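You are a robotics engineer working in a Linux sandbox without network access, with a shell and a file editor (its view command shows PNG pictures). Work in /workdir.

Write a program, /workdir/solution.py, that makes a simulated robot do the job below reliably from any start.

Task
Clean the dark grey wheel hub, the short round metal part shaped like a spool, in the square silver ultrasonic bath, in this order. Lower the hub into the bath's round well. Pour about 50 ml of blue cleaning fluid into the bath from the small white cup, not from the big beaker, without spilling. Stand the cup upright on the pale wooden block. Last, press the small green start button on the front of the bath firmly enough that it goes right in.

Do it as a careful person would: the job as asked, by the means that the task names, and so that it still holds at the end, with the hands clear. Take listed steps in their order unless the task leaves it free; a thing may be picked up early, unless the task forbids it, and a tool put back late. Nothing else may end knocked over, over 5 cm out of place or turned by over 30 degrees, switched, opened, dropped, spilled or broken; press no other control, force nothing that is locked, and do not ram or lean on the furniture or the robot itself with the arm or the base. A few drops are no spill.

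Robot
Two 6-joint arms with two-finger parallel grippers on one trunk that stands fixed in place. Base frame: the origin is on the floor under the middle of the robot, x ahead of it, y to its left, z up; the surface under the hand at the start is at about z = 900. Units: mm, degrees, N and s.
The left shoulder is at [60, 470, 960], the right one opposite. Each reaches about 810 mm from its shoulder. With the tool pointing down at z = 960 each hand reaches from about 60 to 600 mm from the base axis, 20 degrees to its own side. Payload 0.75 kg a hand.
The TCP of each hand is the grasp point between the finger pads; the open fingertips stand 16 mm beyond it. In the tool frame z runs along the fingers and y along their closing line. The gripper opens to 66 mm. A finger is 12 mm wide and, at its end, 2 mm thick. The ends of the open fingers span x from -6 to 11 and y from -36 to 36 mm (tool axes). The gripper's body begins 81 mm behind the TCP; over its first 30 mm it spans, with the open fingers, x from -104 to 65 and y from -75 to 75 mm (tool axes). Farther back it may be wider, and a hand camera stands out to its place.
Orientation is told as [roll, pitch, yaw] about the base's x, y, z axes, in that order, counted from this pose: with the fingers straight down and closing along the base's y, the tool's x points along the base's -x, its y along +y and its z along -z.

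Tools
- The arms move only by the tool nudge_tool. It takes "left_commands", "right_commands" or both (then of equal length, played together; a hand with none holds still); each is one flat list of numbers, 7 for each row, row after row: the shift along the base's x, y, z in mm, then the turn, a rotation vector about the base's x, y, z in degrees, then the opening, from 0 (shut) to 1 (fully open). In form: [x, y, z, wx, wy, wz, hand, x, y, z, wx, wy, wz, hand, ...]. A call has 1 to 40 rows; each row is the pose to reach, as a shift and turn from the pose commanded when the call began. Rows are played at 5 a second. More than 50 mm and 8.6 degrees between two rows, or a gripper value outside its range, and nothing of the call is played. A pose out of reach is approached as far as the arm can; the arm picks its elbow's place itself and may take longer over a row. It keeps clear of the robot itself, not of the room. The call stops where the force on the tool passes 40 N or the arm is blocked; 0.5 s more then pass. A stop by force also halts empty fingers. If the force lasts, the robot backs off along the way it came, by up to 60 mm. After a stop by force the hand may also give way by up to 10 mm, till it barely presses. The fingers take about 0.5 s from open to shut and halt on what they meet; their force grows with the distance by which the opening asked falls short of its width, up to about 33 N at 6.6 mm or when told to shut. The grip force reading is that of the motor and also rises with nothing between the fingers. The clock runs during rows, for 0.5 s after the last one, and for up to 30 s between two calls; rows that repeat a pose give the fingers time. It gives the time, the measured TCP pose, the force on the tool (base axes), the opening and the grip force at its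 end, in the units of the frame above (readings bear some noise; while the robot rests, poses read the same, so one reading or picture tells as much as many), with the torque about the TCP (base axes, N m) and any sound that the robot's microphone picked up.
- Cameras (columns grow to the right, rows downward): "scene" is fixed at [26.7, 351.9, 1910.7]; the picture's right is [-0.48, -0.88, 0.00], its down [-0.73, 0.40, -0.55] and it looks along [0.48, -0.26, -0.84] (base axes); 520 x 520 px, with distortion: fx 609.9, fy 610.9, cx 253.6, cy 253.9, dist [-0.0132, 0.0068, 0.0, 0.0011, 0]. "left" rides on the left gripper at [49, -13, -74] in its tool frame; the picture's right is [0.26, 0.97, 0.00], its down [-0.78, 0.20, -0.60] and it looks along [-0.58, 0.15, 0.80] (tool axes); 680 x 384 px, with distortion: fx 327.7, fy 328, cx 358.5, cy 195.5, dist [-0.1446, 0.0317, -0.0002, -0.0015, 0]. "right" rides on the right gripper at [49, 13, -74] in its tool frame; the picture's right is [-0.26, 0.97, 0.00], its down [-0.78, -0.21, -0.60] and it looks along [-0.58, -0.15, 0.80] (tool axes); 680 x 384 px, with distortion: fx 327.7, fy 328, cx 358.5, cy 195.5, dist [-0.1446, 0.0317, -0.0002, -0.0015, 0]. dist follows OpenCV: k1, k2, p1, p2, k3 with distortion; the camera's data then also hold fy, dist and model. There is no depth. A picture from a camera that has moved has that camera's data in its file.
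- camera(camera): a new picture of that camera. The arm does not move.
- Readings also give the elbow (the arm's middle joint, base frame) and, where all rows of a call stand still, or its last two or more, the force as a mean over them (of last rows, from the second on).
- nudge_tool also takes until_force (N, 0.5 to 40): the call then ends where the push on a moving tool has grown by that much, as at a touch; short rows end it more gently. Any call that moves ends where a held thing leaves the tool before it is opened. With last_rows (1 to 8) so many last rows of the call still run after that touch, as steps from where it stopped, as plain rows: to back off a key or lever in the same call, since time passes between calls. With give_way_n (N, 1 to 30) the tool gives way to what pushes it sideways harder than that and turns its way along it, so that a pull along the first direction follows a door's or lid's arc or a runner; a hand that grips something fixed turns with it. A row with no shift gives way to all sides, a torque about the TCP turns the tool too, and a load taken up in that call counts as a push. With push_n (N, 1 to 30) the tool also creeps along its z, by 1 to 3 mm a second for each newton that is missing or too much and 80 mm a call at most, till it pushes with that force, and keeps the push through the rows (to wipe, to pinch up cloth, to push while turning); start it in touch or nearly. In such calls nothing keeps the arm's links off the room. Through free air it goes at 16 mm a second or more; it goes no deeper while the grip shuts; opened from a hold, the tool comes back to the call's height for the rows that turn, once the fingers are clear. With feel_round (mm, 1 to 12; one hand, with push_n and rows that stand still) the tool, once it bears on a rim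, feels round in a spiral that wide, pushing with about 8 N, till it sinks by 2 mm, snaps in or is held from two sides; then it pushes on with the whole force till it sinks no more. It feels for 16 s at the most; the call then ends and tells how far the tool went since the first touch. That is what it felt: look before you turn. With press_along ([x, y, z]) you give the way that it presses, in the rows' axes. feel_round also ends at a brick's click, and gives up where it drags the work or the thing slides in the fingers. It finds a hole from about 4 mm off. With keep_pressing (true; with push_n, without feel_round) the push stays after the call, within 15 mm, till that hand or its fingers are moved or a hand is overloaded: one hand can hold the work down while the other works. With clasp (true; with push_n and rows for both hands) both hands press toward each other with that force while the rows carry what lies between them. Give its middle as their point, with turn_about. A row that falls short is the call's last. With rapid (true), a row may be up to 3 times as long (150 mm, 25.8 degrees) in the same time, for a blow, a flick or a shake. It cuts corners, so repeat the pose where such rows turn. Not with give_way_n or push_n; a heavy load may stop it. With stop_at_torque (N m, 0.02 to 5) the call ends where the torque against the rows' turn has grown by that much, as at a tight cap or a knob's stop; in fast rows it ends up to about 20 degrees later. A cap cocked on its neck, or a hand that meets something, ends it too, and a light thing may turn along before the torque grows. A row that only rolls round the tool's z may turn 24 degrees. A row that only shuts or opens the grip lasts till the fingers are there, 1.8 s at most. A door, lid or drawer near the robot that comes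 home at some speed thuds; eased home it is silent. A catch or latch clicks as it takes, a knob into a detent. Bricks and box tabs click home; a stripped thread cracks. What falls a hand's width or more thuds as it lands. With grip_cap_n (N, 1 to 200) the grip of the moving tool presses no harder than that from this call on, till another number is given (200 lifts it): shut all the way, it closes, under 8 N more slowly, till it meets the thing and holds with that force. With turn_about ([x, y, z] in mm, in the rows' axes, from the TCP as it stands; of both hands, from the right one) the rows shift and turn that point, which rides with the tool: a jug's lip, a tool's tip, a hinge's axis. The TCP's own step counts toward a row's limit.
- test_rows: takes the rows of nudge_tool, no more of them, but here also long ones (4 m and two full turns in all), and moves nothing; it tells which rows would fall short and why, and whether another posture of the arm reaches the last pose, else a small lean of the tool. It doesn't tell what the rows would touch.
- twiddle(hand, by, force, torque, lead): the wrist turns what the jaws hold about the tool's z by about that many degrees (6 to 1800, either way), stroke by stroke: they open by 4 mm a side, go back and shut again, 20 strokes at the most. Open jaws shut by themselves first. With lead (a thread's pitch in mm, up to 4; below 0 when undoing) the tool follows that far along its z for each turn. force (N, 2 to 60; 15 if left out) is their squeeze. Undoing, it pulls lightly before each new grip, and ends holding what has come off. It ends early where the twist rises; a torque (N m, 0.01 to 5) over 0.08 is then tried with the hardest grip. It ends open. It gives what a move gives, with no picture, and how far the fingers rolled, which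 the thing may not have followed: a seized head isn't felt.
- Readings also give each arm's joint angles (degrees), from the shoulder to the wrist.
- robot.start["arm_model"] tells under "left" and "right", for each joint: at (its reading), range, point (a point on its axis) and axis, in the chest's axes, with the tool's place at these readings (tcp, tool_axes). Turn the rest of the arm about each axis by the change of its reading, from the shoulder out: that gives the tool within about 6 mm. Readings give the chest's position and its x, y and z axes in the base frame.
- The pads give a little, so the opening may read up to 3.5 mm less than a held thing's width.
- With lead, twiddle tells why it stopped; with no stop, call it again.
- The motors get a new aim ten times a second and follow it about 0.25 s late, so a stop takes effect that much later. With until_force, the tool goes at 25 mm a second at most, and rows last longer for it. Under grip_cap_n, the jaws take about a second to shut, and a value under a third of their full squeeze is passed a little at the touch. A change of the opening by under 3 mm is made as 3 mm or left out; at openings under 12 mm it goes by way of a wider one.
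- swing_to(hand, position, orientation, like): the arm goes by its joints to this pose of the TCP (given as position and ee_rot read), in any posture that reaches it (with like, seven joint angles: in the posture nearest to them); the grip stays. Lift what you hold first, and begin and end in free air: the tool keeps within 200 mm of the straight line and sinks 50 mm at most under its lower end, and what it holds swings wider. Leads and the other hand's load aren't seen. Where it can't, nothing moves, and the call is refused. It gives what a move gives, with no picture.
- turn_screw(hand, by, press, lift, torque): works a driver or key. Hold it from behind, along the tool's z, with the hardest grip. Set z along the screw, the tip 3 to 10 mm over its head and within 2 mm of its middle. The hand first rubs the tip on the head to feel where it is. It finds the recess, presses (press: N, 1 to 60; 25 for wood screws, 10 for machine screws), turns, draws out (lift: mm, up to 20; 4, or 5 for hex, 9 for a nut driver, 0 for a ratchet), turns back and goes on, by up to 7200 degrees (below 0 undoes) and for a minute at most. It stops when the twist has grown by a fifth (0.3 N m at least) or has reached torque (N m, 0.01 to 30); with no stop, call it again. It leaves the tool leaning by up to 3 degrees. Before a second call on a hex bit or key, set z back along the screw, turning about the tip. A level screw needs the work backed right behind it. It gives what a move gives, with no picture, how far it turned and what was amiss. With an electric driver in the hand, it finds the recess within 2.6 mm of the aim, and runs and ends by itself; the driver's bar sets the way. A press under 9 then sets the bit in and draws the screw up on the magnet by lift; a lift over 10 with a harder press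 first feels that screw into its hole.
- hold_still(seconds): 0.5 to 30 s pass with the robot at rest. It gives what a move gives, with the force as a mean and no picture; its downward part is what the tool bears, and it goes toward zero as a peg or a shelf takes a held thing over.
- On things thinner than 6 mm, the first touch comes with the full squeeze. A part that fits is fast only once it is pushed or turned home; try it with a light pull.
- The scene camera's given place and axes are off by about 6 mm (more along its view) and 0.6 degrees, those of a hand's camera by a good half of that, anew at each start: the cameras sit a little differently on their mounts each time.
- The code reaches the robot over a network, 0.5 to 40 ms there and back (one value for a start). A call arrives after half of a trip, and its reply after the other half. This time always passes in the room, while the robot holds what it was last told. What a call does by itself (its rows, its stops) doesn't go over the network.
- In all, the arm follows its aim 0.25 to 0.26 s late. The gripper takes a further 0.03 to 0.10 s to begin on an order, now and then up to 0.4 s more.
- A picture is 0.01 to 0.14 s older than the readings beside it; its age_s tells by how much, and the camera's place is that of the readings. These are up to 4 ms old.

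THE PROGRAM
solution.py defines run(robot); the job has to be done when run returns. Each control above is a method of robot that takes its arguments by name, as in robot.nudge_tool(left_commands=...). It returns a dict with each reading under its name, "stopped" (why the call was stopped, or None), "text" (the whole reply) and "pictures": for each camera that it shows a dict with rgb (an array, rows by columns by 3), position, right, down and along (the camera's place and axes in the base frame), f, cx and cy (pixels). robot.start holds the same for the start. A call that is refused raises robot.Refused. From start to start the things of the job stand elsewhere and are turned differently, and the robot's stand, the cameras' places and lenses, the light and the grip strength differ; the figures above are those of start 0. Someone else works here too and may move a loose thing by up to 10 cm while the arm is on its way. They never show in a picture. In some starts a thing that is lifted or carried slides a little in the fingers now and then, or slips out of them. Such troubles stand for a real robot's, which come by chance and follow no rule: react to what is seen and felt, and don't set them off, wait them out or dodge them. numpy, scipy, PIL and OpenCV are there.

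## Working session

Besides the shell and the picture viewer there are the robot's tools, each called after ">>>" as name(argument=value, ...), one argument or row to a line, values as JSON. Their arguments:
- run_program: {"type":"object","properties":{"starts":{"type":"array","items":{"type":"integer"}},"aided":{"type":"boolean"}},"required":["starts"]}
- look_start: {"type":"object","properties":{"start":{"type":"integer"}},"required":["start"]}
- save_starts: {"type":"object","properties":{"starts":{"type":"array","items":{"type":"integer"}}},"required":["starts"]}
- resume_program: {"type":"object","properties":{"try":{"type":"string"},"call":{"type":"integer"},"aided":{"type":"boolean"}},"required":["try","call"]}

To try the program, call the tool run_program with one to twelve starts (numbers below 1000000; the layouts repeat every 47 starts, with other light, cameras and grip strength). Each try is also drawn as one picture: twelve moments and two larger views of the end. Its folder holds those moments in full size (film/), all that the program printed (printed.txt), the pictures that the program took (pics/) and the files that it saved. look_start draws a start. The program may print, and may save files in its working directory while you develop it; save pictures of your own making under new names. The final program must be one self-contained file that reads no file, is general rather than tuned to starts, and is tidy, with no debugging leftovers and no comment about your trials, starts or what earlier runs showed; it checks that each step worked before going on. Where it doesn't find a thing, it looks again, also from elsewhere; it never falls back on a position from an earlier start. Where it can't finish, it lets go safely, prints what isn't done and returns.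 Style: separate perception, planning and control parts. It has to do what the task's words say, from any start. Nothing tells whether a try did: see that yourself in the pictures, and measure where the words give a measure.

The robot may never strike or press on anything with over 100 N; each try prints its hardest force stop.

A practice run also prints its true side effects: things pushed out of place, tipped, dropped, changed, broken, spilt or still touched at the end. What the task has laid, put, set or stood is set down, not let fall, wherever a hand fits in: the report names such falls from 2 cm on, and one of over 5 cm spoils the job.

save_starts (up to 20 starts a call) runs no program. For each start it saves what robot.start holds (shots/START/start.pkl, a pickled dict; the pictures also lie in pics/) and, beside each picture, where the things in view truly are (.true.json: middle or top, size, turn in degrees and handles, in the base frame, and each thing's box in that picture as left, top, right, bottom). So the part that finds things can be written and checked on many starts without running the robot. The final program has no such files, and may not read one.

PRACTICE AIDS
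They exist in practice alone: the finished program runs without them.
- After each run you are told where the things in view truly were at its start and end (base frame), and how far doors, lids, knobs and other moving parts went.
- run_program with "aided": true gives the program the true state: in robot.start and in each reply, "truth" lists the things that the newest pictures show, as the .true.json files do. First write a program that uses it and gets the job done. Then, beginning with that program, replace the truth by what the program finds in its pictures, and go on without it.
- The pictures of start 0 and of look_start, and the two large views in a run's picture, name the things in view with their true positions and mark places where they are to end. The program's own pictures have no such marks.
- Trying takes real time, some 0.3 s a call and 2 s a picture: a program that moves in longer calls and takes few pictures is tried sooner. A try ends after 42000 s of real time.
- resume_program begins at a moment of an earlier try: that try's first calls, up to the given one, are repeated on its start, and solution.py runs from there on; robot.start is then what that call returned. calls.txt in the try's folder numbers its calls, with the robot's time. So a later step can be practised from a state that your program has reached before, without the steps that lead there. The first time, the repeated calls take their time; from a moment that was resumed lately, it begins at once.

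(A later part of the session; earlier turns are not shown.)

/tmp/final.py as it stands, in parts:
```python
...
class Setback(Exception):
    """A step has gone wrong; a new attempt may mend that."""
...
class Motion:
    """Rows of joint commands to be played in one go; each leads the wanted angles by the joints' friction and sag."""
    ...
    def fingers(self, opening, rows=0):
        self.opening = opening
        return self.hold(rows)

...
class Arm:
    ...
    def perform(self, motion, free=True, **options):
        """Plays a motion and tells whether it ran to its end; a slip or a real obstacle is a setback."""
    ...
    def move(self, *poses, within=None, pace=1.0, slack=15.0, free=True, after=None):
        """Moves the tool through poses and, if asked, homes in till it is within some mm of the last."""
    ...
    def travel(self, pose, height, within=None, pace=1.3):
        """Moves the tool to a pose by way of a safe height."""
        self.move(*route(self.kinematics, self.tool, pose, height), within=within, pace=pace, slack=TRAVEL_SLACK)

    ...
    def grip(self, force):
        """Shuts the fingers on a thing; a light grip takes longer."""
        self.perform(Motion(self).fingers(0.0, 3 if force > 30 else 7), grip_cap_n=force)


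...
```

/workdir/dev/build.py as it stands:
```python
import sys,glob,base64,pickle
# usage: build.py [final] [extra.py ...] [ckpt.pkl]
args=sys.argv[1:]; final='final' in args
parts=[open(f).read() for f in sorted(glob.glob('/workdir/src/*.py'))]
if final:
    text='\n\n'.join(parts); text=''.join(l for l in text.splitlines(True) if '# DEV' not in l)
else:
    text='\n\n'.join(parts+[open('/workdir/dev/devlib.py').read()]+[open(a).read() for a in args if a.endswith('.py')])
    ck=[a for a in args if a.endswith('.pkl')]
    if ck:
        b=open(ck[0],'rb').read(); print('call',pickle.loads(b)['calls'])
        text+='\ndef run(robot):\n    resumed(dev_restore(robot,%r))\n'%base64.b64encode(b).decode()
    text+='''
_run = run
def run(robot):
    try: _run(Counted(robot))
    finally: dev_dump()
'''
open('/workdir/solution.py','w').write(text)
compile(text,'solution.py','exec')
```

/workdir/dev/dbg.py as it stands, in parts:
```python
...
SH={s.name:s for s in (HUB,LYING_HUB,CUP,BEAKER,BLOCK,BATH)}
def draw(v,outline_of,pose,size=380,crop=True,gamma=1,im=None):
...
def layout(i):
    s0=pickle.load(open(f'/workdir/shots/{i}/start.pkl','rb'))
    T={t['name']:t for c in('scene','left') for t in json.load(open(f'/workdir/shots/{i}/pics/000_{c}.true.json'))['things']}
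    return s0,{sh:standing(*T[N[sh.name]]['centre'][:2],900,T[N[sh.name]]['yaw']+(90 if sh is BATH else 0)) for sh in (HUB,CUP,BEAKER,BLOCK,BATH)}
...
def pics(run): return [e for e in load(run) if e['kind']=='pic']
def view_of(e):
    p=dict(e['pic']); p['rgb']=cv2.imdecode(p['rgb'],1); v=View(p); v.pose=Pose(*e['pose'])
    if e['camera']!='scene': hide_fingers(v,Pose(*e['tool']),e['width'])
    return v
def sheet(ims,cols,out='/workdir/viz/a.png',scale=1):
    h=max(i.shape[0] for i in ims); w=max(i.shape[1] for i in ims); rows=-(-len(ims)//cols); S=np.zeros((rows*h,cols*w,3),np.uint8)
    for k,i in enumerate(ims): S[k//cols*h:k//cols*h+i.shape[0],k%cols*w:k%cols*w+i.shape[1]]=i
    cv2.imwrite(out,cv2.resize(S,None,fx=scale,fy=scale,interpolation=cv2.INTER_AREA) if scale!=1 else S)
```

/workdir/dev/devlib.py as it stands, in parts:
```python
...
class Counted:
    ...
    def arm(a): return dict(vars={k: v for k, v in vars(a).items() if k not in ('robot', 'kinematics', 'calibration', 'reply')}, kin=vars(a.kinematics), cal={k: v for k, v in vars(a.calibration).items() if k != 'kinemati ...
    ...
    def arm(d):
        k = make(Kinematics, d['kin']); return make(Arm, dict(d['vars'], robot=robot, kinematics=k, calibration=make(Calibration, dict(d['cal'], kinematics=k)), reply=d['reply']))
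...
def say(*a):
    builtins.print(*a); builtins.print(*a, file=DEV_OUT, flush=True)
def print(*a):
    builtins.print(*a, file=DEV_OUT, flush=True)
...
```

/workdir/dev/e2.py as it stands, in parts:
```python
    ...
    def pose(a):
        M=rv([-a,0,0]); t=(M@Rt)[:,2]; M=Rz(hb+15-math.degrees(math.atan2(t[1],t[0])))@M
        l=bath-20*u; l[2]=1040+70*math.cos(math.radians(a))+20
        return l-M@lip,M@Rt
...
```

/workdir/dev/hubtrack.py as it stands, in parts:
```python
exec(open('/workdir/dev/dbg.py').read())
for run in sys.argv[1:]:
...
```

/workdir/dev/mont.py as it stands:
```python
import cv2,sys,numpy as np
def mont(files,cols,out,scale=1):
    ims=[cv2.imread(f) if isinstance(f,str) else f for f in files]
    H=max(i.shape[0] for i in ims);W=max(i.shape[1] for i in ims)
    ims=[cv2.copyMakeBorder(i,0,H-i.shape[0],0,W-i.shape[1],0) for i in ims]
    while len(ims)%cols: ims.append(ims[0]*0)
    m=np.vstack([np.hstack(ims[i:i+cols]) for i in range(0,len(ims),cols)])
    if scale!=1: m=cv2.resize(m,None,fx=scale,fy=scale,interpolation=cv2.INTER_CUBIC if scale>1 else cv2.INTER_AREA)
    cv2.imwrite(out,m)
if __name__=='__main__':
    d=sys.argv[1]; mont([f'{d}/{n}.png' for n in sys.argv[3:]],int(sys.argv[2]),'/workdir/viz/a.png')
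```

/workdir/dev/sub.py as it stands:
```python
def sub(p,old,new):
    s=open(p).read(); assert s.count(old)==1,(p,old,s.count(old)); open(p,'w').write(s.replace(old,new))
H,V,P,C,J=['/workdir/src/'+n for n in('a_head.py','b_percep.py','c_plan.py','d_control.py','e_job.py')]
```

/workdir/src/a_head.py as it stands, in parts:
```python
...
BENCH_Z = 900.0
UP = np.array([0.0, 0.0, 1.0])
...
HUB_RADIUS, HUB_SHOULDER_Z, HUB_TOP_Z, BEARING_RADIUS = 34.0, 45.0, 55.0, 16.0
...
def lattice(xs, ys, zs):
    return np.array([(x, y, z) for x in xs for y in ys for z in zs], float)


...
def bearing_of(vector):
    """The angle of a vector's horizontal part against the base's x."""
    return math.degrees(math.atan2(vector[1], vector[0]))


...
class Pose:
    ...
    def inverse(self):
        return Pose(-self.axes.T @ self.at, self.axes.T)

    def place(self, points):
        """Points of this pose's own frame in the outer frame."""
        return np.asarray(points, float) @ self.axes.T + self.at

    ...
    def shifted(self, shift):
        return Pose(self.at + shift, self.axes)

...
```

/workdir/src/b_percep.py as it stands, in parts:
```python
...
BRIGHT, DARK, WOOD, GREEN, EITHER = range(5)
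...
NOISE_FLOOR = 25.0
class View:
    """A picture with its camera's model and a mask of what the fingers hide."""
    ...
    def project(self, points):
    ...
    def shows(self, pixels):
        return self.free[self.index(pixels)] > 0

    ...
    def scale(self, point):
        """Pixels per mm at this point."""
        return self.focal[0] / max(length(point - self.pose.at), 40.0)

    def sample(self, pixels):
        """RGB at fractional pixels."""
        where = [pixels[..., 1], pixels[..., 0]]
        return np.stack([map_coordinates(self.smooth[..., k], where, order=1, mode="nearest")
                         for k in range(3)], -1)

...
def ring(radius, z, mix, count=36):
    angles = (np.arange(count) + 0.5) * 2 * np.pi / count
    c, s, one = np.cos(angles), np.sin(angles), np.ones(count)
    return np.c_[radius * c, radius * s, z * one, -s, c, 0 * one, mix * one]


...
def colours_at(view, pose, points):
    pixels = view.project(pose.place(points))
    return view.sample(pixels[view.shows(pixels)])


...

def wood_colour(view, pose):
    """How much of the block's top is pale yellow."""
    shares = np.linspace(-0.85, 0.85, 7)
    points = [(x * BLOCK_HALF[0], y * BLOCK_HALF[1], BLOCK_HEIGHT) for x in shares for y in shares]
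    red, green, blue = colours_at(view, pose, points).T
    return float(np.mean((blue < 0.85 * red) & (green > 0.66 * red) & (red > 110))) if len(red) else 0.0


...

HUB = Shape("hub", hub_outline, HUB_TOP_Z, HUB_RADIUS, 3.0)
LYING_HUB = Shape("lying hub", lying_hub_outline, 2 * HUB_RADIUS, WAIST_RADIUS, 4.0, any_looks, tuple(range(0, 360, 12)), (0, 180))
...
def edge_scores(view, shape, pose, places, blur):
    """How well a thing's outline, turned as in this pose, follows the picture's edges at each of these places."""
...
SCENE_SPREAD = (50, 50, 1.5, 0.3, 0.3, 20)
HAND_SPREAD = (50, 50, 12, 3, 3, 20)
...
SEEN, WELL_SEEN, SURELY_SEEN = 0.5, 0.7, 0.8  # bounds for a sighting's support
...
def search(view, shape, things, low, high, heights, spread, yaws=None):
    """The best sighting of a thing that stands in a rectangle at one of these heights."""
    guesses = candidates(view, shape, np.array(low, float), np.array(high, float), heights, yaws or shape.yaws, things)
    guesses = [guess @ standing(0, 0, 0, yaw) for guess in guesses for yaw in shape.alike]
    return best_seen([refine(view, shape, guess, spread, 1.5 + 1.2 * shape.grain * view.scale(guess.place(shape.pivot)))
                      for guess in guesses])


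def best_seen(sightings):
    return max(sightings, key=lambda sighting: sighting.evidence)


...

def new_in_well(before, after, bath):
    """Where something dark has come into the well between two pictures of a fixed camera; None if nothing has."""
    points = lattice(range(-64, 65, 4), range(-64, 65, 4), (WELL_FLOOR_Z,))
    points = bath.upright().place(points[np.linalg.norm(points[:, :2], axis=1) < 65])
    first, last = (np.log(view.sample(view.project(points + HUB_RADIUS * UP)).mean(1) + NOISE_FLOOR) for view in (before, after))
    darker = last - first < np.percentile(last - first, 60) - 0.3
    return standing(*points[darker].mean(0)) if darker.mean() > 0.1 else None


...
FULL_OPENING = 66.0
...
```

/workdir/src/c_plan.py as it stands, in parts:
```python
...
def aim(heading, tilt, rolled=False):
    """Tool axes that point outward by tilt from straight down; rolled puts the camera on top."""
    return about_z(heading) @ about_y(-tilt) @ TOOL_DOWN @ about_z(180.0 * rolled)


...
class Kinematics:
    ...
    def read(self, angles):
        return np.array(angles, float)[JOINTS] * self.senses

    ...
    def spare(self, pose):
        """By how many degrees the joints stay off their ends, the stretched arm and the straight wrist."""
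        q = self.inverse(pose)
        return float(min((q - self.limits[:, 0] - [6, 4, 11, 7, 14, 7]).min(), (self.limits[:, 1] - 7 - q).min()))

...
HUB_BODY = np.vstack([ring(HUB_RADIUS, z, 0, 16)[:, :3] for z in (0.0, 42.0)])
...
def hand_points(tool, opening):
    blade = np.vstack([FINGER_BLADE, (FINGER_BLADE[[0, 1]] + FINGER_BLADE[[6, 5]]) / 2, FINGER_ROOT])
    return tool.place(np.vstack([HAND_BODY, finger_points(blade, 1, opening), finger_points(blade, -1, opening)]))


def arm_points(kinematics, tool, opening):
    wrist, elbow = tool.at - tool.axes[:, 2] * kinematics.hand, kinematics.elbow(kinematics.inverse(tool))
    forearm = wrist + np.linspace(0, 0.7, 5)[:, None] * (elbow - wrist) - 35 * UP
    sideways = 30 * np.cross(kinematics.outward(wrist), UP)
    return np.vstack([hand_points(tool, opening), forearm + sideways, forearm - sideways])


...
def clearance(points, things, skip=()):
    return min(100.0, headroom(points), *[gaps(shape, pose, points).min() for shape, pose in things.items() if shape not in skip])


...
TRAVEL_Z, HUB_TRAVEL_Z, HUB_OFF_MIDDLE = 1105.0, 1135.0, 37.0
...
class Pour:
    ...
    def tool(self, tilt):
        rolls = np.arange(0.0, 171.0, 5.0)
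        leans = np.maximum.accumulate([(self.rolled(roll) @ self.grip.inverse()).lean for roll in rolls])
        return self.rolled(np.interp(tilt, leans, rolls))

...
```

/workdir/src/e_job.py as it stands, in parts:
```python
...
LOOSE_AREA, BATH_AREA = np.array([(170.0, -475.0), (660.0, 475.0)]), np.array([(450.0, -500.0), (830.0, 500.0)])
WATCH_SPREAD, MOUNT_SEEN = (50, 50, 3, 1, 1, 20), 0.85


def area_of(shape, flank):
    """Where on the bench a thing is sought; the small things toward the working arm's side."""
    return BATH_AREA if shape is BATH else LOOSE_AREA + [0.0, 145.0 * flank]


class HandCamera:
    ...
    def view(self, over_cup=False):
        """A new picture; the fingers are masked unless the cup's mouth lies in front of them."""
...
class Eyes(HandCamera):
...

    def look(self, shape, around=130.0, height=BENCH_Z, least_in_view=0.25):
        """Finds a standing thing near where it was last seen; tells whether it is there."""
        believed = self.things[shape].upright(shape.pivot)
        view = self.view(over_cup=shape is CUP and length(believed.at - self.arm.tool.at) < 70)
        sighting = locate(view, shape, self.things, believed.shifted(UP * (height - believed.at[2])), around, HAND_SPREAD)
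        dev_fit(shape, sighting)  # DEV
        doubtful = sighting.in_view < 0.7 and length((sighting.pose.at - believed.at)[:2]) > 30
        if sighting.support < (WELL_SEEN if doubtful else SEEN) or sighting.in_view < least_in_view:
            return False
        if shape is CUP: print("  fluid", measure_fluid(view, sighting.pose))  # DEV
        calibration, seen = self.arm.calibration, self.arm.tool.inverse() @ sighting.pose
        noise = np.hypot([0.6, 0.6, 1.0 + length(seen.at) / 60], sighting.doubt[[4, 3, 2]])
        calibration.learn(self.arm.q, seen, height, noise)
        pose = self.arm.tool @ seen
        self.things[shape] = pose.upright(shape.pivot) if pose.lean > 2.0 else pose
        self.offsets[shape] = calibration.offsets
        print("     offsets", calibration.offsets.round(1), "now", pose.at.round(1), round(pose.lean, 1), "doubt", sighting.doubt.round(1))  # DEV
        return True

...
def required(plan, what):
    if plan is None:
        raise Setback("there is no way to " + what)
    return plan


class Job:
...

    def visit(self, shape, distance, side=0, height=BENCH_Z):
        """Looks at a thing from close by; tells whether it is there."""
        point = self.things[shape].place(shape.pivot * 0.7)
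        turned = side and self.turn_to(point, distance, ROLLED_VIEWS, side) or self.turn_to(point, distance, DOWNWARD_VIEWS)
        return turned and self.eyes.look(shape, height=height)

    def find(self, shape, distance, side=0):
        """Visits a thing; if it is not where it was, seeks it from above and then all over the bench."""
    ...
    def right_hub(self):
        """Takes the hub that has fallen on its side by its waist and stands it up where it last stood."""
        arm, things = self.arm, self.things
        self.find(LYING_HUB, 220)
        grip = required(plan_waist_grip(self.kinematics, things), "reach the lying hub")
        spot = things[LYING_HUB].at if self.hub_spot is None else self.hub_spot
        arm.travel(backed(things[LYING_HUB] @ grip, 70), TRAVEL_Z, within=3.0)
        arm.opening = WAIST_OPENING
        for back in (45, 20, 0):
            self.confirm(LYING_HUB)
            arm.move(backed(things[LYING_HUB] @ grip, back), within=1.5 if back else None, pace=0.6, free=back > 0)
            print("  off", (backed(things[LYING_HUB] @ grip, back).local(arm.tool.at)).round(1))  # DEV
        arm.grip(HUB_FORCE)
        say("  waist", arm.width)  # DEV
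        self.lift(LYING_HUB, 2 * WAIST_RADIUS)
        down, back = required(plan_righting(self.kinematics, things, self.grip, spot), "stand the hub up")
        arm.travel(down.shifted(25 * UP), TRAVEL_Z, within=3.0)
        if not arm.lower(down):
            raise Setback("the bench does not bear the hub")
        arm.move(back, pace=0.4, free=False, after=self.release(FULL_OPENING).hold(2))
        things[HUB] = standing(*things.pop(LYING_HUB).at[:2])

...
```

```bash
cd /workdir; python3 - <<'EOF'
exec(open('/workdir/dev/dbg.py').read())
P=pics('40.1000'); ims=[]
for k in (25,64,65):
    v=view_of(P[k]); sp=SCENE_SPREAD if P[k]['camera']=='scene' else HAND_SPREAD
    s=search(v,LYING_HUB,{},(355,-150),(395,-110),[900],sp,(-12,0,12)); print(k,s.pose.at.round(0),bearing_of(s.pose.axes[:,0]),s.support)
    blur=max(0.4*4*v.scale(s.pose.at),0.5); print('score',edge_scores(v,LYING_HUB,s.pose,s.pose.at[None],blur))
    ims.append(draw(v,lying_hub_outline,s.pose))
for k in (25,38,65):
    v=view_of(P[k]); f=P[k]['fits'][-1]; p=Pose(f[1],f[2]); ims.append(draw(v,lying_hub_outline,p)); blur=max(0.4*4*v.scale(p.at),0.5); print('false score',edge_scores(v,LYING_HUB,p,p.at[None],blur))
sheet(ims,3)
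EOF
```

```text
25 [ 389. -119.  900.] -2.7068328247670803 0.7857471704483032
score [0.372109]
64 [ 355. -150.  900.] -12.0 0.0
score [0.]
65 [ 355. -122.  900.] -0.1715141966602714 0.41985514760017395
score [0.13136012]
false score [0.50606837]
false score [0.34574775]
false score [0.35383659]
```

View /workdir/viz/a.png

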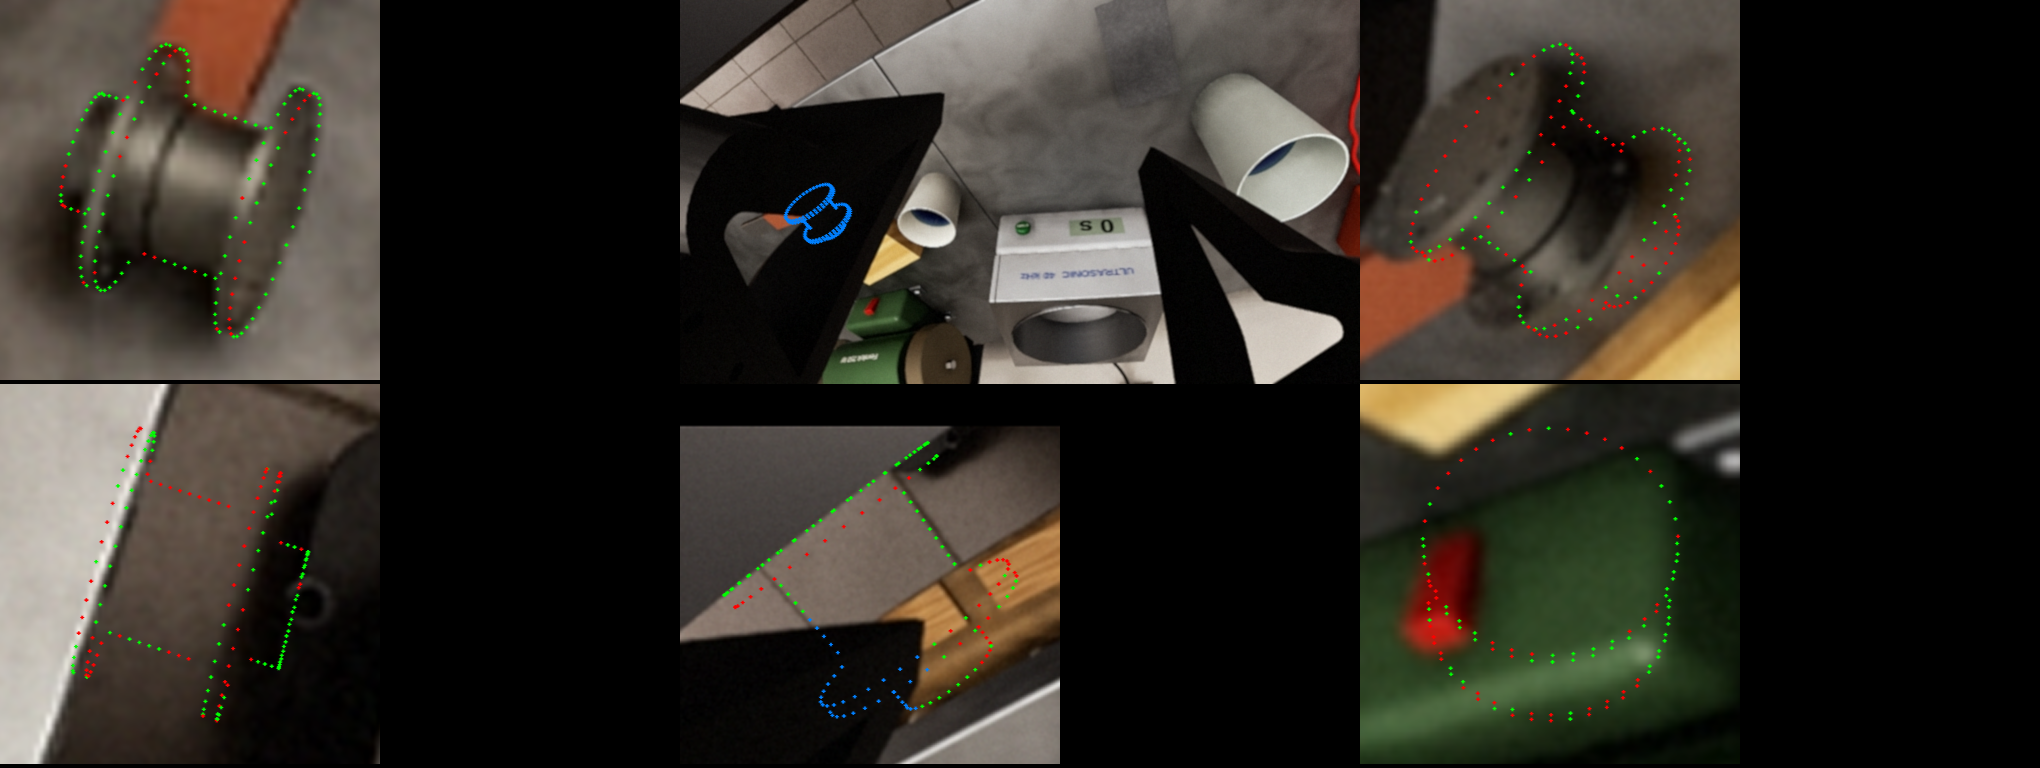

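```bash
cd /workdir; python3 - <<'EOF'
exec(open('/workdir/dev/dbg.py').read())
ims=[]
for run in ('40.1000','38.973','40.1006'):
    S=[view_of(e) for e in pics(run) if e['camera']=='scene']; a,b=S[0],S[2]
    ch=cv2.GaussianBlur(np.log((b.smooth+NOISE_FLOOR)/(a.smooth+NOISE_FLOOR)),(0,0),1.0); ch=np.abs(ch-np.median(ch,(0,1))).max(2)
    im=b.rgb[...,::-1].astype('uint8').copy(); im[ch>0.12]=(0,255,255); im[ch>0.2]=(0,0,255); ims.append(im)
sheet(ims,3)
EOF
```

```text
(no output)
```

View /workdir/viz/a.png

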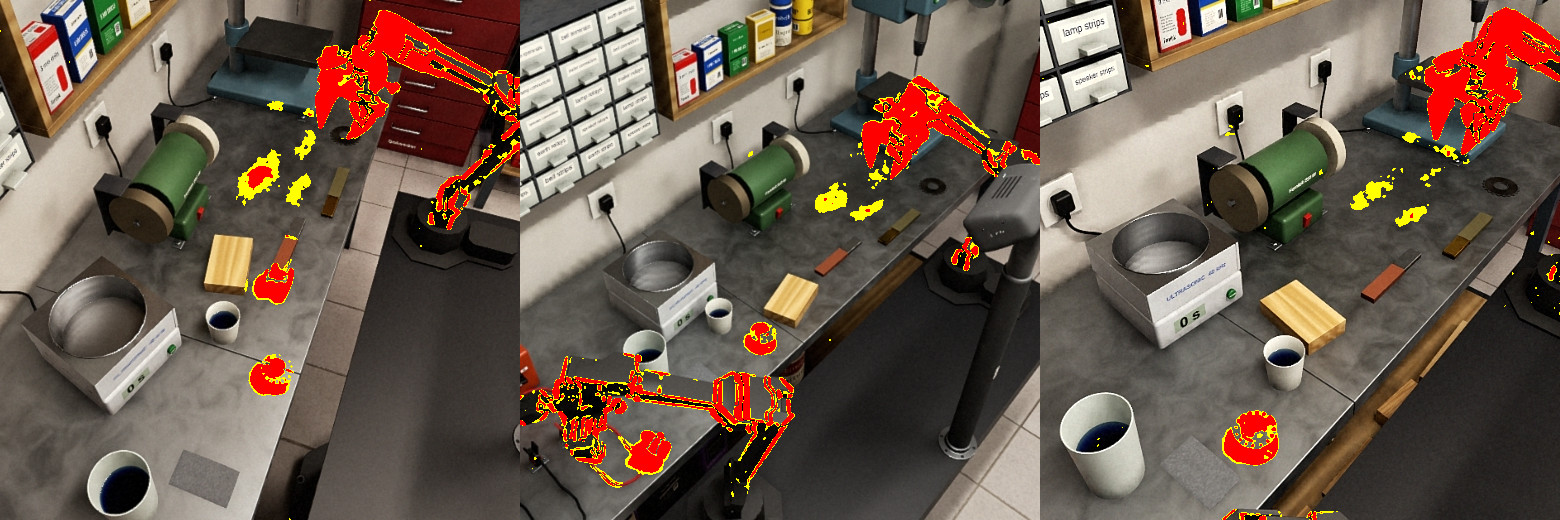

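```bash
cd /workdir; cat > /tmp/e.py <<'EOF'
exec(open('/workdir/dev/sub.py').read())
sub(V,'''def new_in_well(before, after, bath):''','''def brightening(before, after, points):
    """The logarithm of how much brighter these points look in the later of two pictures of a fixed camera."""
    first, last = (np.log(view.sample(view.project(points)).mean(1) + NOISE_FLOOR) for view in (before, after))
    return last - first


def fallen_hub(before, after, things, low, high):
    """Where the hub lies on its side, sought where a patch of its size has changed between two pictures; or None."""
    xs, ys = (np.arange(a, b, 5.0) for a, b in zip(low, high))
    points = lattice(xs, ys, (BENCH_Z + HUB_RADIUS,))
    change = brightening(before, after, points)
    changed = ((np.abs(change - np.median(change)) > 0.12) & after.shows(after.project(points))).reshape(len(xs), len(ys))
    patches = cv2.GaussianBlur(1.0 * changed, (0, 0), 3) - cv2.GaussianBlur(1.0 * changed, (0, 0), 10)
    peaks = points[((patches == cv2.dilate(patches, np.ones((9, 9)))) & (patches > 0.3)).ravel(), :2]
    sightings = [search(after, LYING_HUB, things, peak - 24, peak + 24, [BENCH_Z], SCENE_SPREAD) for peak in peaks]
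    print("  fallen", [(p.round(0), round(s.support, 2)) for p, s in zip(peaks, sightings)])  # DEV
    return best_seen(sightings).pose if sightings and best_seen(sightings).evidence > (SEEN + WELL_SEEN) / 2 else None


def new_in_well(before, after, bath):''')
sub(V,'''    first, last = (np.log(view.sample(view.project(points + HUB_RADIUS * UP)).mean(1) + NOISE_FLOOR) for view in (before, after))
    darker = last - first < np.percentile(last - first, 60) - 0.3
''','''    change = brightening(before, after, points + HUB_RADIUS * UP)
    darker = change < np.percentile(change, 60) - 0.3
''')
sub(V,'''def wood_colour(''','''def bare_metal(view, pose):
    """How much of the hub's top is not green, as painted machines are."""
    red, green, blue = colours_at(view, pose, ring(27.0, 43.0, EITHER)[:, :3]).T
    return float(np.mean(green < 1.15 * np.maximum(red, blue) + 4)) if len(red) else 0.0


def wood_colour(''')
sub(V,'''HUB_TOP_Z, HUB_RADIUS, 3.0)''','''HUB_TOP_Z, HUB_RADIUS, 3.0, bare_metal)''')
sub(J,'''        self.find(LYING_HUB, 220)
''','''        area = area_of(HUB, self.kinematics.flank)
        things[LYING_HUB] = required(fallen_hub(self.surveys[0], self.surveys[-1], things, *area), "find the hub")
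        if not self.visit(LYING_HUB, 220, around=28.0):
            raise Setback("the hub does not lie where it seemed to")
''')
sub(J,'''    def visit(self, shape, distance, side=0, height=BENCH_Z):''','''    def visit(self, shape, distance, side=0, height=BENCH_Z, around=MOST_MOVED):''')
sub(J,'''self.eyes.look(shape, height=height)''','''self.eyes.look(shape, around, height)''')
sub(J,'''def look(self, shape, around=130.0,''','''def look(self, shape, around=MOST_MOVED,''')
sub(J,'''WATCH_SPREAD, MOUNT_SEEN = (50, 50, 3, 1, 1, 20), 0.85
''','''WATCH_SPREAD, MOUNT_SEEN = (50, 50, 3, 1, 1, 20), 0.85
MOST_MOVED = 130.0  # how far from its last place a thing is sought in the same picture
''')
EOF
python3 /tmp/e.py; python3 - <<'EOF'
exec(open('/workdir/dev/dbg.py').read())
for run in ('40.1000','38.973','40.1006','40.1009','25.12'):
    P=pics(run); S=[view_of(e) for e in P if e['camera']=='scene']
    things={SH[f[0]]:Pose(f[1],f[2]) for f in P[0]['fits'] if f[0]!='hub'}
    for b in S[1:4:2]:
        t=time.time(); p=fallen_hub(S[0],b,things,*area_of(HUB,1)); s=search(b,HUB,things,*area_of(HUB,1),[900],SCENE_SPREAD); print(run,p and (p.at.round(0),round(bearing_of(p.axes[:,0]))),'standing',s.pose.at.round(0),round(s.support,2))
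lo=[]
for d in sorted(glob.glob('/workdir/runs/03[0-8]_*')):
    try: P=pics(d)
    except Exception: continue
    for e in P:
        for f in e['fits']:
            if f[0]=='hub' and f[3]>0.6: lo.append(bare_metal(view_of(e),Pose(f[1],f[2])))
print(len(lo),np.sort(lo)[:8])
lo=[]
for d in glob.glob('/workdir/shots/*'):
    s0,th=layout(d.split('/')[-1]); lo.append(bare_metal(View(s0['pictures']['scene']),th[HUB]))
print(len(lo),np.sort(lo)[:5])
EOF
```

```text
  fallen [(array([345., 110.]), 0.26), (array([400., -90.]), 0.55)]
40.1000 None standing [394. -93. 900.] 0.45
  fallen [(array([345., 110.]), 0.28), (array([400., -90.]), 0.57)]
40.1000 None standing [394. -93. 900.] 0.46
  fallen [(array([170., 335.]), 0.53), (array([250., 535.]), 0.77), (array([275., 165.]), 0.42), (array([305., 120.]), 0.44), (array([340., 615.]), 0.55), (array([395., 570.]), 0.57), (array([410., 440.]), 0.52)]
38.973 (array([260., 519., 900.]), -70) standing [229. 509. 900.] 0.41
  fallen [(array([170., 335.]), 0.52), (array([250., 540.]), 0.76), (array([275., 165.]), 0.41), (array([305., 120.]), 0.44), (array([400., 570.]), 0.6), (array([415., 435.]), 0.46), (array([520., 615.]), 0.63)]
38.973 (array([261., 519., 900.]), -70) standing [229. 510. 900.] 0.45
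  fallen [(array([290., 250.]), 0.26), (array([305., 205.]), 0.27)]
40.1006 None standing [532. 127. 900.] 0.45
  fallen [(array([290., 250.]), 0.27), (array([305., 205.]), 0.3)]
40.1006 None standing [383.  48. 900.] 0.41
  fallen [(array([270., 125.]), 0.39), (array([300., 495.]), 0.41), (array([440., 615.]), 0.55)]
40.1009 None standing [250.  33. 900.] 0.34
  fallen [(array([270., 125.]), 0.4)]
40.1009 None standing [250.  33. 900.] 0.37
  fallen [(array([340., 160.]), 0.3), (array([350., 115.]), 0.39), (array([395., 500.]), 0.4)]
25.12 None standing [264. -14. 900.] 0.33
  fallen [(array([195., 395.]), 0.43), (array([340., 160.]), 0.32), (array([350., 115.]), 0.38), (array([395., 500.]), 0.39)]
25.12 None standing [264. -14. 900.] 0.34
553 [1. 1. 1. 1. 1. 1. 1. 1.]
70 [1. 1. 1. 1. 1.]
```

```bash
cd /workdir; cat > /tmp/e.py <<'EOF'
exec(open('/workdir/dev/sub.py').read())
sub(V,"peak - 24, peak + 24,","peak - 44, peak + 44,")
sub(V,"> (SEEN + WELL_SEEN) / 2 else None","> WELL_SEEN else None")
EOF
python3 /tmp/e.py; python3 - <<'EOF'
exec(open('/workdir/dev/dbg.py').read())
for run in ('40.1000','38.973','40.1006','40.1009','25.12'):
    P=pics(run); S=[view_of(e) for e in P if e['camera']=='scene']
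    things={SH[f[0]]:Pose(f[1],f[2]) for f in P[0]['fits'] if f[0]!='hub'}
    for b in S[3:4:2]:
        t=time.time(); p=fallen_hub(S[0],b,things,*area_of(HUB,1)); print(run,p and (p.at.round(0),round(bearing_of(p.axes[:,0]))))
EOF
cat > dev/force_drop.py <<'EOF'
_pinch = Job.check_pinch
def _drop(self):
    if getattr(self, 'dropped', False): return _pinch(self)
    self.dropped = True; arm, K = self.arm, self.kinematics
    rng = np.random.default_rng(int(arm.tool.at.sum() * 100)); hub0 = arm.tool.at.copy()
    for _ in range(3000):
        at = hub0 * [1, 1, 0] + [rng.uniform(0, 150), rng.uniform(-200, 150), 1000]
        pose = Pose(at, aim(rng.uniform(-180, 180), (180 - self.grip.lean) - 88))
        pose = pose.shifted(UP * (903 - (pose @ self.grip.inverse()).place(HUB_BODY)[:, 2].min()))
        pose = pose.shifted(UP * max(0, 915 - hand_points(pose, 66)[:, 2].min()))
        if min(K.spare(pose), K.spare(pose.shifted(150 * UP))) > 0 and clearance(np.vstack([arm_points(K, pose, 66), (pose @ self.grip.inverse()).place(HUB_BODY)]), self.things) > 25: break
    else: say('NO DROP POSE'); return
    arm.travel(pose, TRAVEL_Z)
    say('DROP lean', (arm.tool @ self.grip.inverse()).lean, (arm.tool @ self.grip.inverse()).place(HUB_BODY)[:, 2].min())
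    self.held = None
    arm.perform(Motion(arm).fingers(FULL_OPENING, 3)); arm.move(arm.tool.shifted(150 * UP))
    raise Setback('forced drop')
Job.check_pinch = _drop
Job.pour = Job.stand_cup = Job.press_button = lambda self: vars(self).update(full=0, volume=0)
EOF
python3 dev/build.py dev/force_drop.py
```

```text
  fallen [(array([345., 110.]), 0.35), (array([400., -90.]), 0.61)]
40.1000 None
  fallen [(array([170., 335.]), 0.51), (array([250., 540.]), 0.76), (array([275., 165.]), 0.53), (array([305., 120.]), 0.46), (array([400., 570.]), 0.6), (array([415., 435.]), 0.58), (array([520., 615.]), 0.63)]
38.973 (array([261., 519., 900.]), -70)
  fallen [(array([290., 250.]), 0.28), (array([305., 205.]), 0.33)]
40.1006 None
  fallen [(array([270., 125.]), 0.46)]
40.1009 None
  fallen [(array([195., 395.]), 0.4), (array([340., 160.]), 0.44), (array([350., 115.]), 0.38), (array([395., 500.]), 0.41)]
25.12 None
```

>>> run_program(
  starts=[1000,1003,1006,1009],
  aided=true,
)

```text
start 1000: the program ran to its end; ended at 176 s after 120 calls; force stops 0; side effects: none; picture: runs/041_start1000/film.png
truly, at the start (base frame, mm): wheel hub with a proud bearing middle [311.0, 75.0, 922.0], turned 130.0 degrees; ultrasonic bath middle [643.0, 134.0, 970.0], turned -108.0 degrees; degreaser cup middle [446.0, 16.0, 935.0], turned 5.0 degrees; pine offcut middle [497.0, -145.0, 917.0], turned -77.0 degrees; ultrasonic bath start button middle [522.0, 104.0, 935.0], slid to -0.0 (shut 0.0, open 4.0); tarnished brass strip middle [329.0, -465.0, 906.0], turned 90.0 degrees; beaker of cleaning fluid middle [468.0, 380.0, 965.0], turned 90.0 degrees; red charger lead middle [451.0, 565.0, 908.0]; red charger clip middle [488.0, 610.0, 946.0],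 turned 90.0 degrees; oily rag middle [370.0, 294.0, 902.0], its own corners [[425.0, 267.0, 901.0], [423.0, 267.0, 903.0], [315.0, 269.0, 903.0], [316.0, 269.0, 901.0]], 72% lying open; rusty steel bar middle [388.0, -250.0, 906.0], turned -90.0 degrees; greasy sprocket middle [360.0, -700.0, 901.0], turned 90.0 degrees; black charger lead middle [451.0, 735.0, 908.0]; car charger dial middle [647.0, 608.0, 975.0], turned to 0.0 degrees (shut 0.0, open 140.0); bench polisher switch middle [615.0, -250.0, 934.0], turned to -14.0 degrees (shut -14.0, open 14.0); hub bearing middle [311.0, 75.0, 950.0], slid to 0.0 (shut 0.0, open 9.0)
truly, at the end (base frame, mm): wheel hub with a proud bearing middle [616.0, 102.0, 996.0], turned 78.0 degrees; ultrasonic bath middle [643.0, 134.0, 970.0], turned -108.0 degrees; degreaser cup middle [446.0, 16.0, 935.0], turned 5.0 degrees; pine offcut middle [497.0, -145.0, 917.0], turned -77.0 degrees; ultrasonic bath start button middle [522.0, 104.0, 935.0], slid to -0.0 (shut 0.0, open 4.0); hub bearing middle [616.0, 102.0, 1024.0], slid to 0.0 (shut 0.0, open 9.0); tarnished brass strip middle [329.0, -465.0, 906.0], turned 90.0 degrees; rusty steel bar middle [388.0, -250.0, 906.0], turned -90.0 degrees; beaker of cleaning fluid middle [468.0, 380.0, 965.0], turned 90.0 degrees; speaker strips drawer middle [817.0, 98.0, 1323.0], slid to 0.0 (shut 0.0, open 115.0); ultrasonic bath plug middle [887.0, 150.0, 1080.0], turned -90.0 degrees; oily rag middle [370.0, 294.0, 902.0], its own corners [[425.0, 267.0, 901.0], [423.0, 267.0, 903.0], [315.0, 269.0, 903.0], [316.0, 269.0, 901.0]], 72% lying open; ultrasonic bath cord middle [830.0, 119.0, 942.0]; lamp strips drawer middle [817.0, 98.0, 1395.0], slid to 0.0 (shut 0.0, open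 115.0); bell strips drawer middle [817.0, 328.0, 1323.0], slid to 0.0 (shut 0.0, open 115.0); bench polisher switch middle [615.0, -250.0, 934.0], turned to -14.0 degrees (shut -14.0, open 14.0)
truly, parts that move: ultrasonic bath start button slides from 0 (shut) to 4 (open) mm: -0 at the start, -0 to -0 on the way, -0 at the end; car charger dial turns from 0 (shut) to 140 (open) degrees: 0 at the start, 0 to 0 on the way, 0 at the end; bench polisher switch turns from -14 (shut) to 14 (open) degrees: -14 at the start, -14 to -14 on the way, -14 at the end; hub bearing slides from 0 (shut) to 9 (open) mm: 0 at the start, 0 to 0 on the way, 0 at the end; speaker strips drawer slides from 0 (shut) to 115 (open) mm: 0 at the start, 0 to 0 on the way, 0 at the end; wire wheel and mop turns from 0 (shut) to 360 (open) degrees: 0 at the start, 0 to 0 on the way, 0 at the end; bell strips drawer slides from 0 (shut) to 115 (open) mm: 0 at the start, 0 to 0 on the way, 0 at the end; lamp strips drawer slides from 0 (shut) to 115 (open) mm: 0 at the start, 0 to 0 on the way, 0 at the end
  closed on 30.9
  closed on 31.2
  closed on 29.1
DROP lean 87.16019821921557 899.4182095035759
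SETBACK 66.0 forced drop
SETBACK 105.7 the hub is nowhere to be seen
  waist 39.0
  closed on 29.4
DONE t 175.8

start 1003: the program ran to its end; ended at 230 s after 137 calls; force stops 1, the hardest at 40 N; side effects: none; picture: runs/041_start1003/film.png
truly, at the start (base frame, mm): wheel hub with a proud bearing middle [264.0, 292.0, 922.0], turned -117.0 degrees; ultrasonic bath middle [705.0, 297.0, 973.0], turned -99.0 degrees; degreaser cup middle [283.0, 189.0, 935.0], turned 178.0 degrees; pine offcut middle [403.0, 29.0, 917.0], turned 160.0 degrees; ultrasonic bath start button middle [591.0, 248.0, 935.0], slid to -0.0 (shut 0.0, open 4.0); beaker of cleaning fluid middle [418.0, 480.0, 965.0], turned 90.0 degrees; oily rag middle [320.0, 394.0, 902.0], its own corners [[375.0, 367.0, 901.0], [373.0, 367.0, 903.0], [265.0, 369.0, 903.0], [266.0, 369.0, 901.0]], 72% lying open; tarnished brass strip middle [279.0, -365.0, 906.0], turned 90.0 degrees; hub bearing middle [264.0, 292.0, 950.0], slid to 0.0 (shut 0.0, open 9.0); greasy sprocket middle [310.0, -600.0, 901.0], turned 90.0 degrees; red charger lead middle [401.0, 665.0, 908.0]; rusty steel bar middle [338.0, -150.0, 906.0], turned -90.0 degrees; car charger dial middle [597.0, 708.0, 975.0], turned to 0.0 degrees (shut 0.0, open 140.0)
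truly, at the end (base frame, mm): wheel hub with a proud bearing middle [312.0, 290.0, 933.0], turned 23.0 degrees; ultrasonic bath middle [705.0, 297.0, 973.0], turned -99.0 degrees; degreaser cup middle [283.0, 189.0, 935.0], turned 178.0 degrees; pine offcut middle [403.0, 29.0, 917.0], turned 160.0 degrees; ultrasonic bath start button middle [591.0, 248.0, 935.0], slid to -0.0 (shut 0.0, open 4.0); tarnished brass strip middle [279.0, -365.0, 906.0], turned 90.0 degrees; rusty steel bar middle [338.0, -150.0, 906.0], turned -90.0 degrees; greasy sprocket middle [310.0, -600.0, 901.0], turned 90.0 degrees; hub bearing middle [300.0, 315.0, 932.0], slid to 0.0 (shut 0.0, open 9.0); bench polisher switch middle [565.0, -150.0, 934.0], turned to -14.0 degrees (shut -14.0, open 14.0); wire wheel and mop middle [638.0, -150.0, 1030.0], turned to 0.0 degrees (shut 0.0, open 360.0); oily rag middle [320.0, 394.0, 902.0], its own corners [[375.0, 367.0, 901.0], [373.0, 367.0, 903.0], [265.0, 369.0, 903.0], [266.0, 369.0, 901.0]], 72% lying open; drill chuck middle [518.0, -750.0, 1243.0], turned to 0.0 degrees (shut 0.0, open 360.0)
truly, parts that move: ultrasonic bath start button slides from 0 (shut) to 4 (open) mm: -0 at the start, -0 to -0 on the way, -0 at the end; hub bearing slides from 0 (shut) to 9 (open) mm: 0 at the start, 0 to 0 on the way, 0 at the end; car charger dial turns from 0 (shut) to 140 (open) degrees: 0 at the start, 0 to 0 on the way, 0 at the end; earth strips drawer slides from 0 (shut) to 115 (open) mm: 0 at the start, 0 to 0 on the way, 0 at the end; speaker strips drawer slides from 0 (shut) to 115 (open) mm: 0 at the start, 0 to 0 on the way, 0 at the end; speaker relays drawer slides from 0 (shut) to 115 (open) mm: 0 at the start, 0 to 0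 on the way, 0 at the end; bench polisher switch turns from -14 (shut) to 14 (open) degrees: -14 at the start, -14 to -14 on the way, -14 at the end; wire wheel and mop turns from 0 (shut) to 360 (open) degrees: 0 at the start, 0 to 0 on the way, 0 at the end
  closed on 30.4
  closed on 31.2
SETBACK 57.3 stopped in row 1 (left hand): the force on the tool passed its limit at 40 N (the readings are from after the stop); the commanded pose is now the measured one
  closed on 30.8
  closed on 31.2
  closed on 29.3
DROP lean 87.18625513934349 902.5359438400621
SETBACK 110.5 forced drop
SETBACK 149.5 the hub is nowhere to be seen
SETBACK 149.5 there is no way to find the hub
SETBACK 188.6 the hub is nowhere to be seen
SETBACK 188.6 there is no way to find the hub
SETBACK 227.4 the hub is nowhere to be seen
SETBACK 227.4 there is no way to find the hub
NOT DONE lower the hub into the well

start 1006: the program ran to its end; ended at 301 s after 145 calls; force stops 0; side effects: none; picture: runs/041_start1006/film.png
truly, at the start (base frame, mm): wheel hub with a proud bearing middle [290.0, 211.0, 922.0], turned -87.0 degrees; ultrasonic bath middle [640.0, 77.0, 970.0], turned -95.0 degrees; degreaser cup middle [339.0, 86.0, 935.0], turned -109.0 degrees; pine offcut middle [399.0, -33.0, 917.0], turned 170.0 degrees; ultrasonic bath start button middle [528.0, 21.0, 935.0], slid to -0.0 (shut 0.0, open 4.0); beaker of cleaning fluid middle [418.0, 380.0, 965.0], turned 90.0 degrees; tarnished brass strip middle [279.0, -465.0, 906.0], turned 90.0 degrees; red charger lead middle [401.0, 565.0, 908.0]; red charger clip middle [438.0, 610.0, 946.0], turned 90.0 degrees; oily rag middle [320.0, 294.0, 902.0], its own corners [[375.0, 267.0, 901.0], [373.0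, 267.0, 903.0], [265.0, 269.0, 903.0], [266.0, 269.0, 901.0]], 72% lying open; hub bearing middle [290.0, 211.0, 950.0], slid to 0.0 (shut 0.0, open 9.0); black charger clip middle [438.0, 690.0, 946.0], turned 90.0 degrees; rusty steel bar middle [338.0, -250.0, 906.0], turned -90.0 degrees; greasy sprocket middle [310.0, -700.0, 901.0], turned 90.0 degrees; car charger dial middle [597.0, 608.0, 975.0], turned to 0.0 degrees (shut 0.0, open 140.0); black charger lead middle [401.0, 735.0, 908.0]
truly, at the end (base frame, mm): wheel hub with a proud bearing middle [393.0, 240.0, 932.0], turned -30.0 degrees; ultrasonic bath middle [640.0, 77.0, 970.0], turned -95.0 degrees; degreaser cup middle [339.0, 86.0, 935.0], turned -109.0 degrees; pine offcut middle [399.0, -33.0, 917.0], turned 170.0 degrees; ultrasonic bath start button middle [528.0, 21.0, 935.0], slid to -0.0 (shut 0.0, open 4.0); beaker of cleaning fluid middle [418.0, 380.0, 965.0], turned 90.0 degrees; oily rag middle [320.0, 294.0, 902.0], its own corners [[375.0, 267.0, 901.0], [373.0, 267.0, 903.0], [265.0, 269.0, 903.0], [266.0, 269.0, 901.0]], 72% lying open; tarnished brass strip middle [279.0, -465.0, 906.0], turned 90.0 degrees; rusty steel bar middle [338.0, -250.0, 906.0], turned -90.0 degrees; red charger lead middle [401.0, 565.0, 908.0]; bench polisher switch middle [565.0, -250.0, 934.0], turned to -14.0 degrees (shut -14.0, open 14.0); wire wheel and mop middle [638.0, -250.0, 1030.0], turned to 0.0 degrees (shut 0.0, open 360.0); greasy sprocket middle [310.0, -700.0, 901.0], turned 90.0 degrees
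truly, parts that move: ultrasonic bath start button slides from 0 (shut) to 4 (open) mm: -0 at the start, -0 to -0 on the way, -0 at the end; hub bearing slides from 0 (shut) to 9 (open) mm: 0 at the start, 0 to 0 on the way, 0 at the end; car charger dial turns from 0 (shut) to 140 (open) degrees: 0 at the start, 0 to 0 on the way, 0 at the end; bench polisher switch turns from -14 (shut) to 14 (open) degrees: -14 at the start, -14 to -14 on the way, -14 at the end; wire wheel and mop turns from 0 (shut) to 360 (open) degrees: 0 at the start, 0 to 0 on the way, 0 at the end; earth strips drawer slides from 0 (shut) to 115 (open) mm: 0 at the start, 0 to 0 on the way, 0 at the end; speaker strips drawer slides from 0 (shut) to 115 (open) mm: 0 at the start, 0 to 0 on the way, 0 at the end; speaker relays drawer slides from 0 (shut) to 115 (open) mm: 0 at the start, 0 to 0 on the way, 0 at the end
  closed on 31.1
  closed on 31.1
  closed on 28.9
DROP lean 87.13866260253819 900.0372168734599
SETBACK 60.4 forced drop
SETBACK 102.1 the hub is nowhere to be seen
SETBACK 124.9 stopped in row 2 (left hand): the held thing left the tool; the commanded pose is now the measured one
SETBACK 169.8 the hub is nowhere to be seen
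  waist 54.0
SETBACK 204.7 the fingers have missed the lying hub
SETBACK 247.8 the hub is nowhere to be seen
SETBACK 247.8 there is no way to find the hub
SETBACK 297.2 the hub is nowhere to be seen
SETBACK 297.2 there is no way to find the hub
NOT DONE lower the hub into the well

start 1009: the program ran to its end; ended at 224 s after 152 calls; force stops 0; side effects: none; picture: runs/041_start1009/film.png
truly, at the start (base frame, mm): wheel hub with a proud bearing middle [260.0, 89.0, 922.0], turned 4.0 degrees; ultrasonic bath middle [579.0, 98.0, 970.0], turned -110.0 degrees; degreaser cup middle [389.0, 85.0, 935.0], turned 31.0 degrees; pine offcut middle [279.0, -66.0, 917.0], turned 150.0 degrees; ultrasonic bath start button middle [457.0, 73.0, 935.0], slid to -0.0 (shut 0.0, open 4.0); beaker of cleaning fluid middle [418.0, 380.0, 965.0], turned 90.0 degrees; tarnished brass strip middle [279.0, -465.0, 906.0], turned 90.0 degrees; red charger lead middle [401.0, 565.0, 908.0]; red charger clip middle [438.0, 610.0, 946.0], turned 90.0 degrees; oily rag middle [320.0, 294.0, 902.0], its own corners [[375.0, 267.0, 901.0], [373.0, 267.0, 903.0], [265.0, 269.0, 903.0], [266.0, 269.0, 901.0]], 72% lying open; rusty steel bar middle [338.0, -250.0, 906.0], turned -90.0 degrees; greasy sprocket middle [310.0, -700.0, 901.0], turned 90.0 degrees; car charger dial middle [597.0, 608.0, 975.0], turned to 0.0 degrees (shut 0.0, open 140.0); black charger lead middle [401.0, 735.0, 908.0]; bench polisher switch middle [565.0, -250.0, 934.0], turned to -14.0 degrees (shut -14.0, open 14.0); wire wheel and mop middle [638.0, -250.0, 1030.0], turned to 0.0 degrees (shut 0.0, open 360.0)
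truly, at the end (base frame, mm): wheel hub with a proud bearing middle [601.0, 130.0, 996.0], turned 93.0 degrees; ultrasonic bath middle [579.0, 98.0, 970.0], turned -110.0 degrees; degreaser cup middle [389.0, 85.0, 935.0], turned 31.0 degrees; pine offcut middle [279.0, -66.0, 917.0], turned 150.0 degrees; ultrasonic bath start button middle [457.0, 73.0, 935.0], slid to -0.0 (shut 0.0, open 4.0); hub bearing middle [601.0, 130.0, 1024.0], slid to 0.0 (shut 0.0, open 9.0); earth strips drawer middle [767.0, 213.0, 1323.0], slid to 0.0 (shut 0.0, open 115.0); ultrasonic bath plug middle [837.0, 150.0, 1080.0], turned -90.0 degrees; speaker strip middle [763.0, 109.0, 1315.0], turned -97.0 degrees; speaker strips drawer middle [767.0, 98.0, 1323.0], slid to 0.0 (shut 0.0, open 115.0); bell strips drawer middle [767.0, 328.0, 1323.0], slid to 0.0 (shut 0.0, open 115.0); beaker of cleaning fluid middle [418.0, 380.0, 965.0], turned 90.0 degrees; rusty steel bar middle [338.0, -250.0, 906.0], turned -90.0 degrees; ultrasonic bath cord middle [769.0, 97.0, 945.0]; tarnished brass strip middle [279.0, -465.0, 906.0], turned 90.0 degrees; lamp strip middle [755.0, 110.0, 1387.0], turned -91.0 degrees
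truly, parts that move: ultrasonic bath start button slides from 0 (shut) to 4 (open) mm: -0 at the start, -0 to -0 on the way, -0 at the end; car charger dial turns from 0 (shut) to 140 (open) degrees: 0 at the start, 0 to 0 on the way, 0 at the end; bench polisher switch turns from -14 (shut) to 14 (open) degrees: -14 at the start, -14 to -14 on the way, -14 at the end; wire wheel and mop turns from 0 (shut) to 360 (open) degrees: 0 at the start, 0 to 0 on the way, 0 at the end; hub bearing slides from 0 (shut) to 9 (open) mm: 0 at the start, 0 to 0 on the way, 0 at the end; earth strips drawer slides from 0 (shut) to 115 (open) mm: 0 at the start, 0 to 0 on the way, 0 at the end; speaker strips drawer slides from 0 (shut) to 115 (open) mm: 0 at the start, 0 to 0 on the way, 0 at the end; bell strips drawer slides from 0 (shut) to 115 (open) mm: 0 at the start, 0 to 0 on the way, 0 at the end
  closed on 29.0
DROP lean 87.4445219498493 910.1586334078438
SETBACK 43.8 forced drop
SETBACK 82.7 the hub is nowhere to be seen
  waist 39.2
  closed on 30.8
  closed on 31.1
  closed on 29.0
SETBACK 153.8 stopped in row 6 (left hand): the held thing left the tool; the commanded pose is now the measured one
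  closed on 30.8
  closed on 31.1
  closed on 29.0
DONE t 224.0
```

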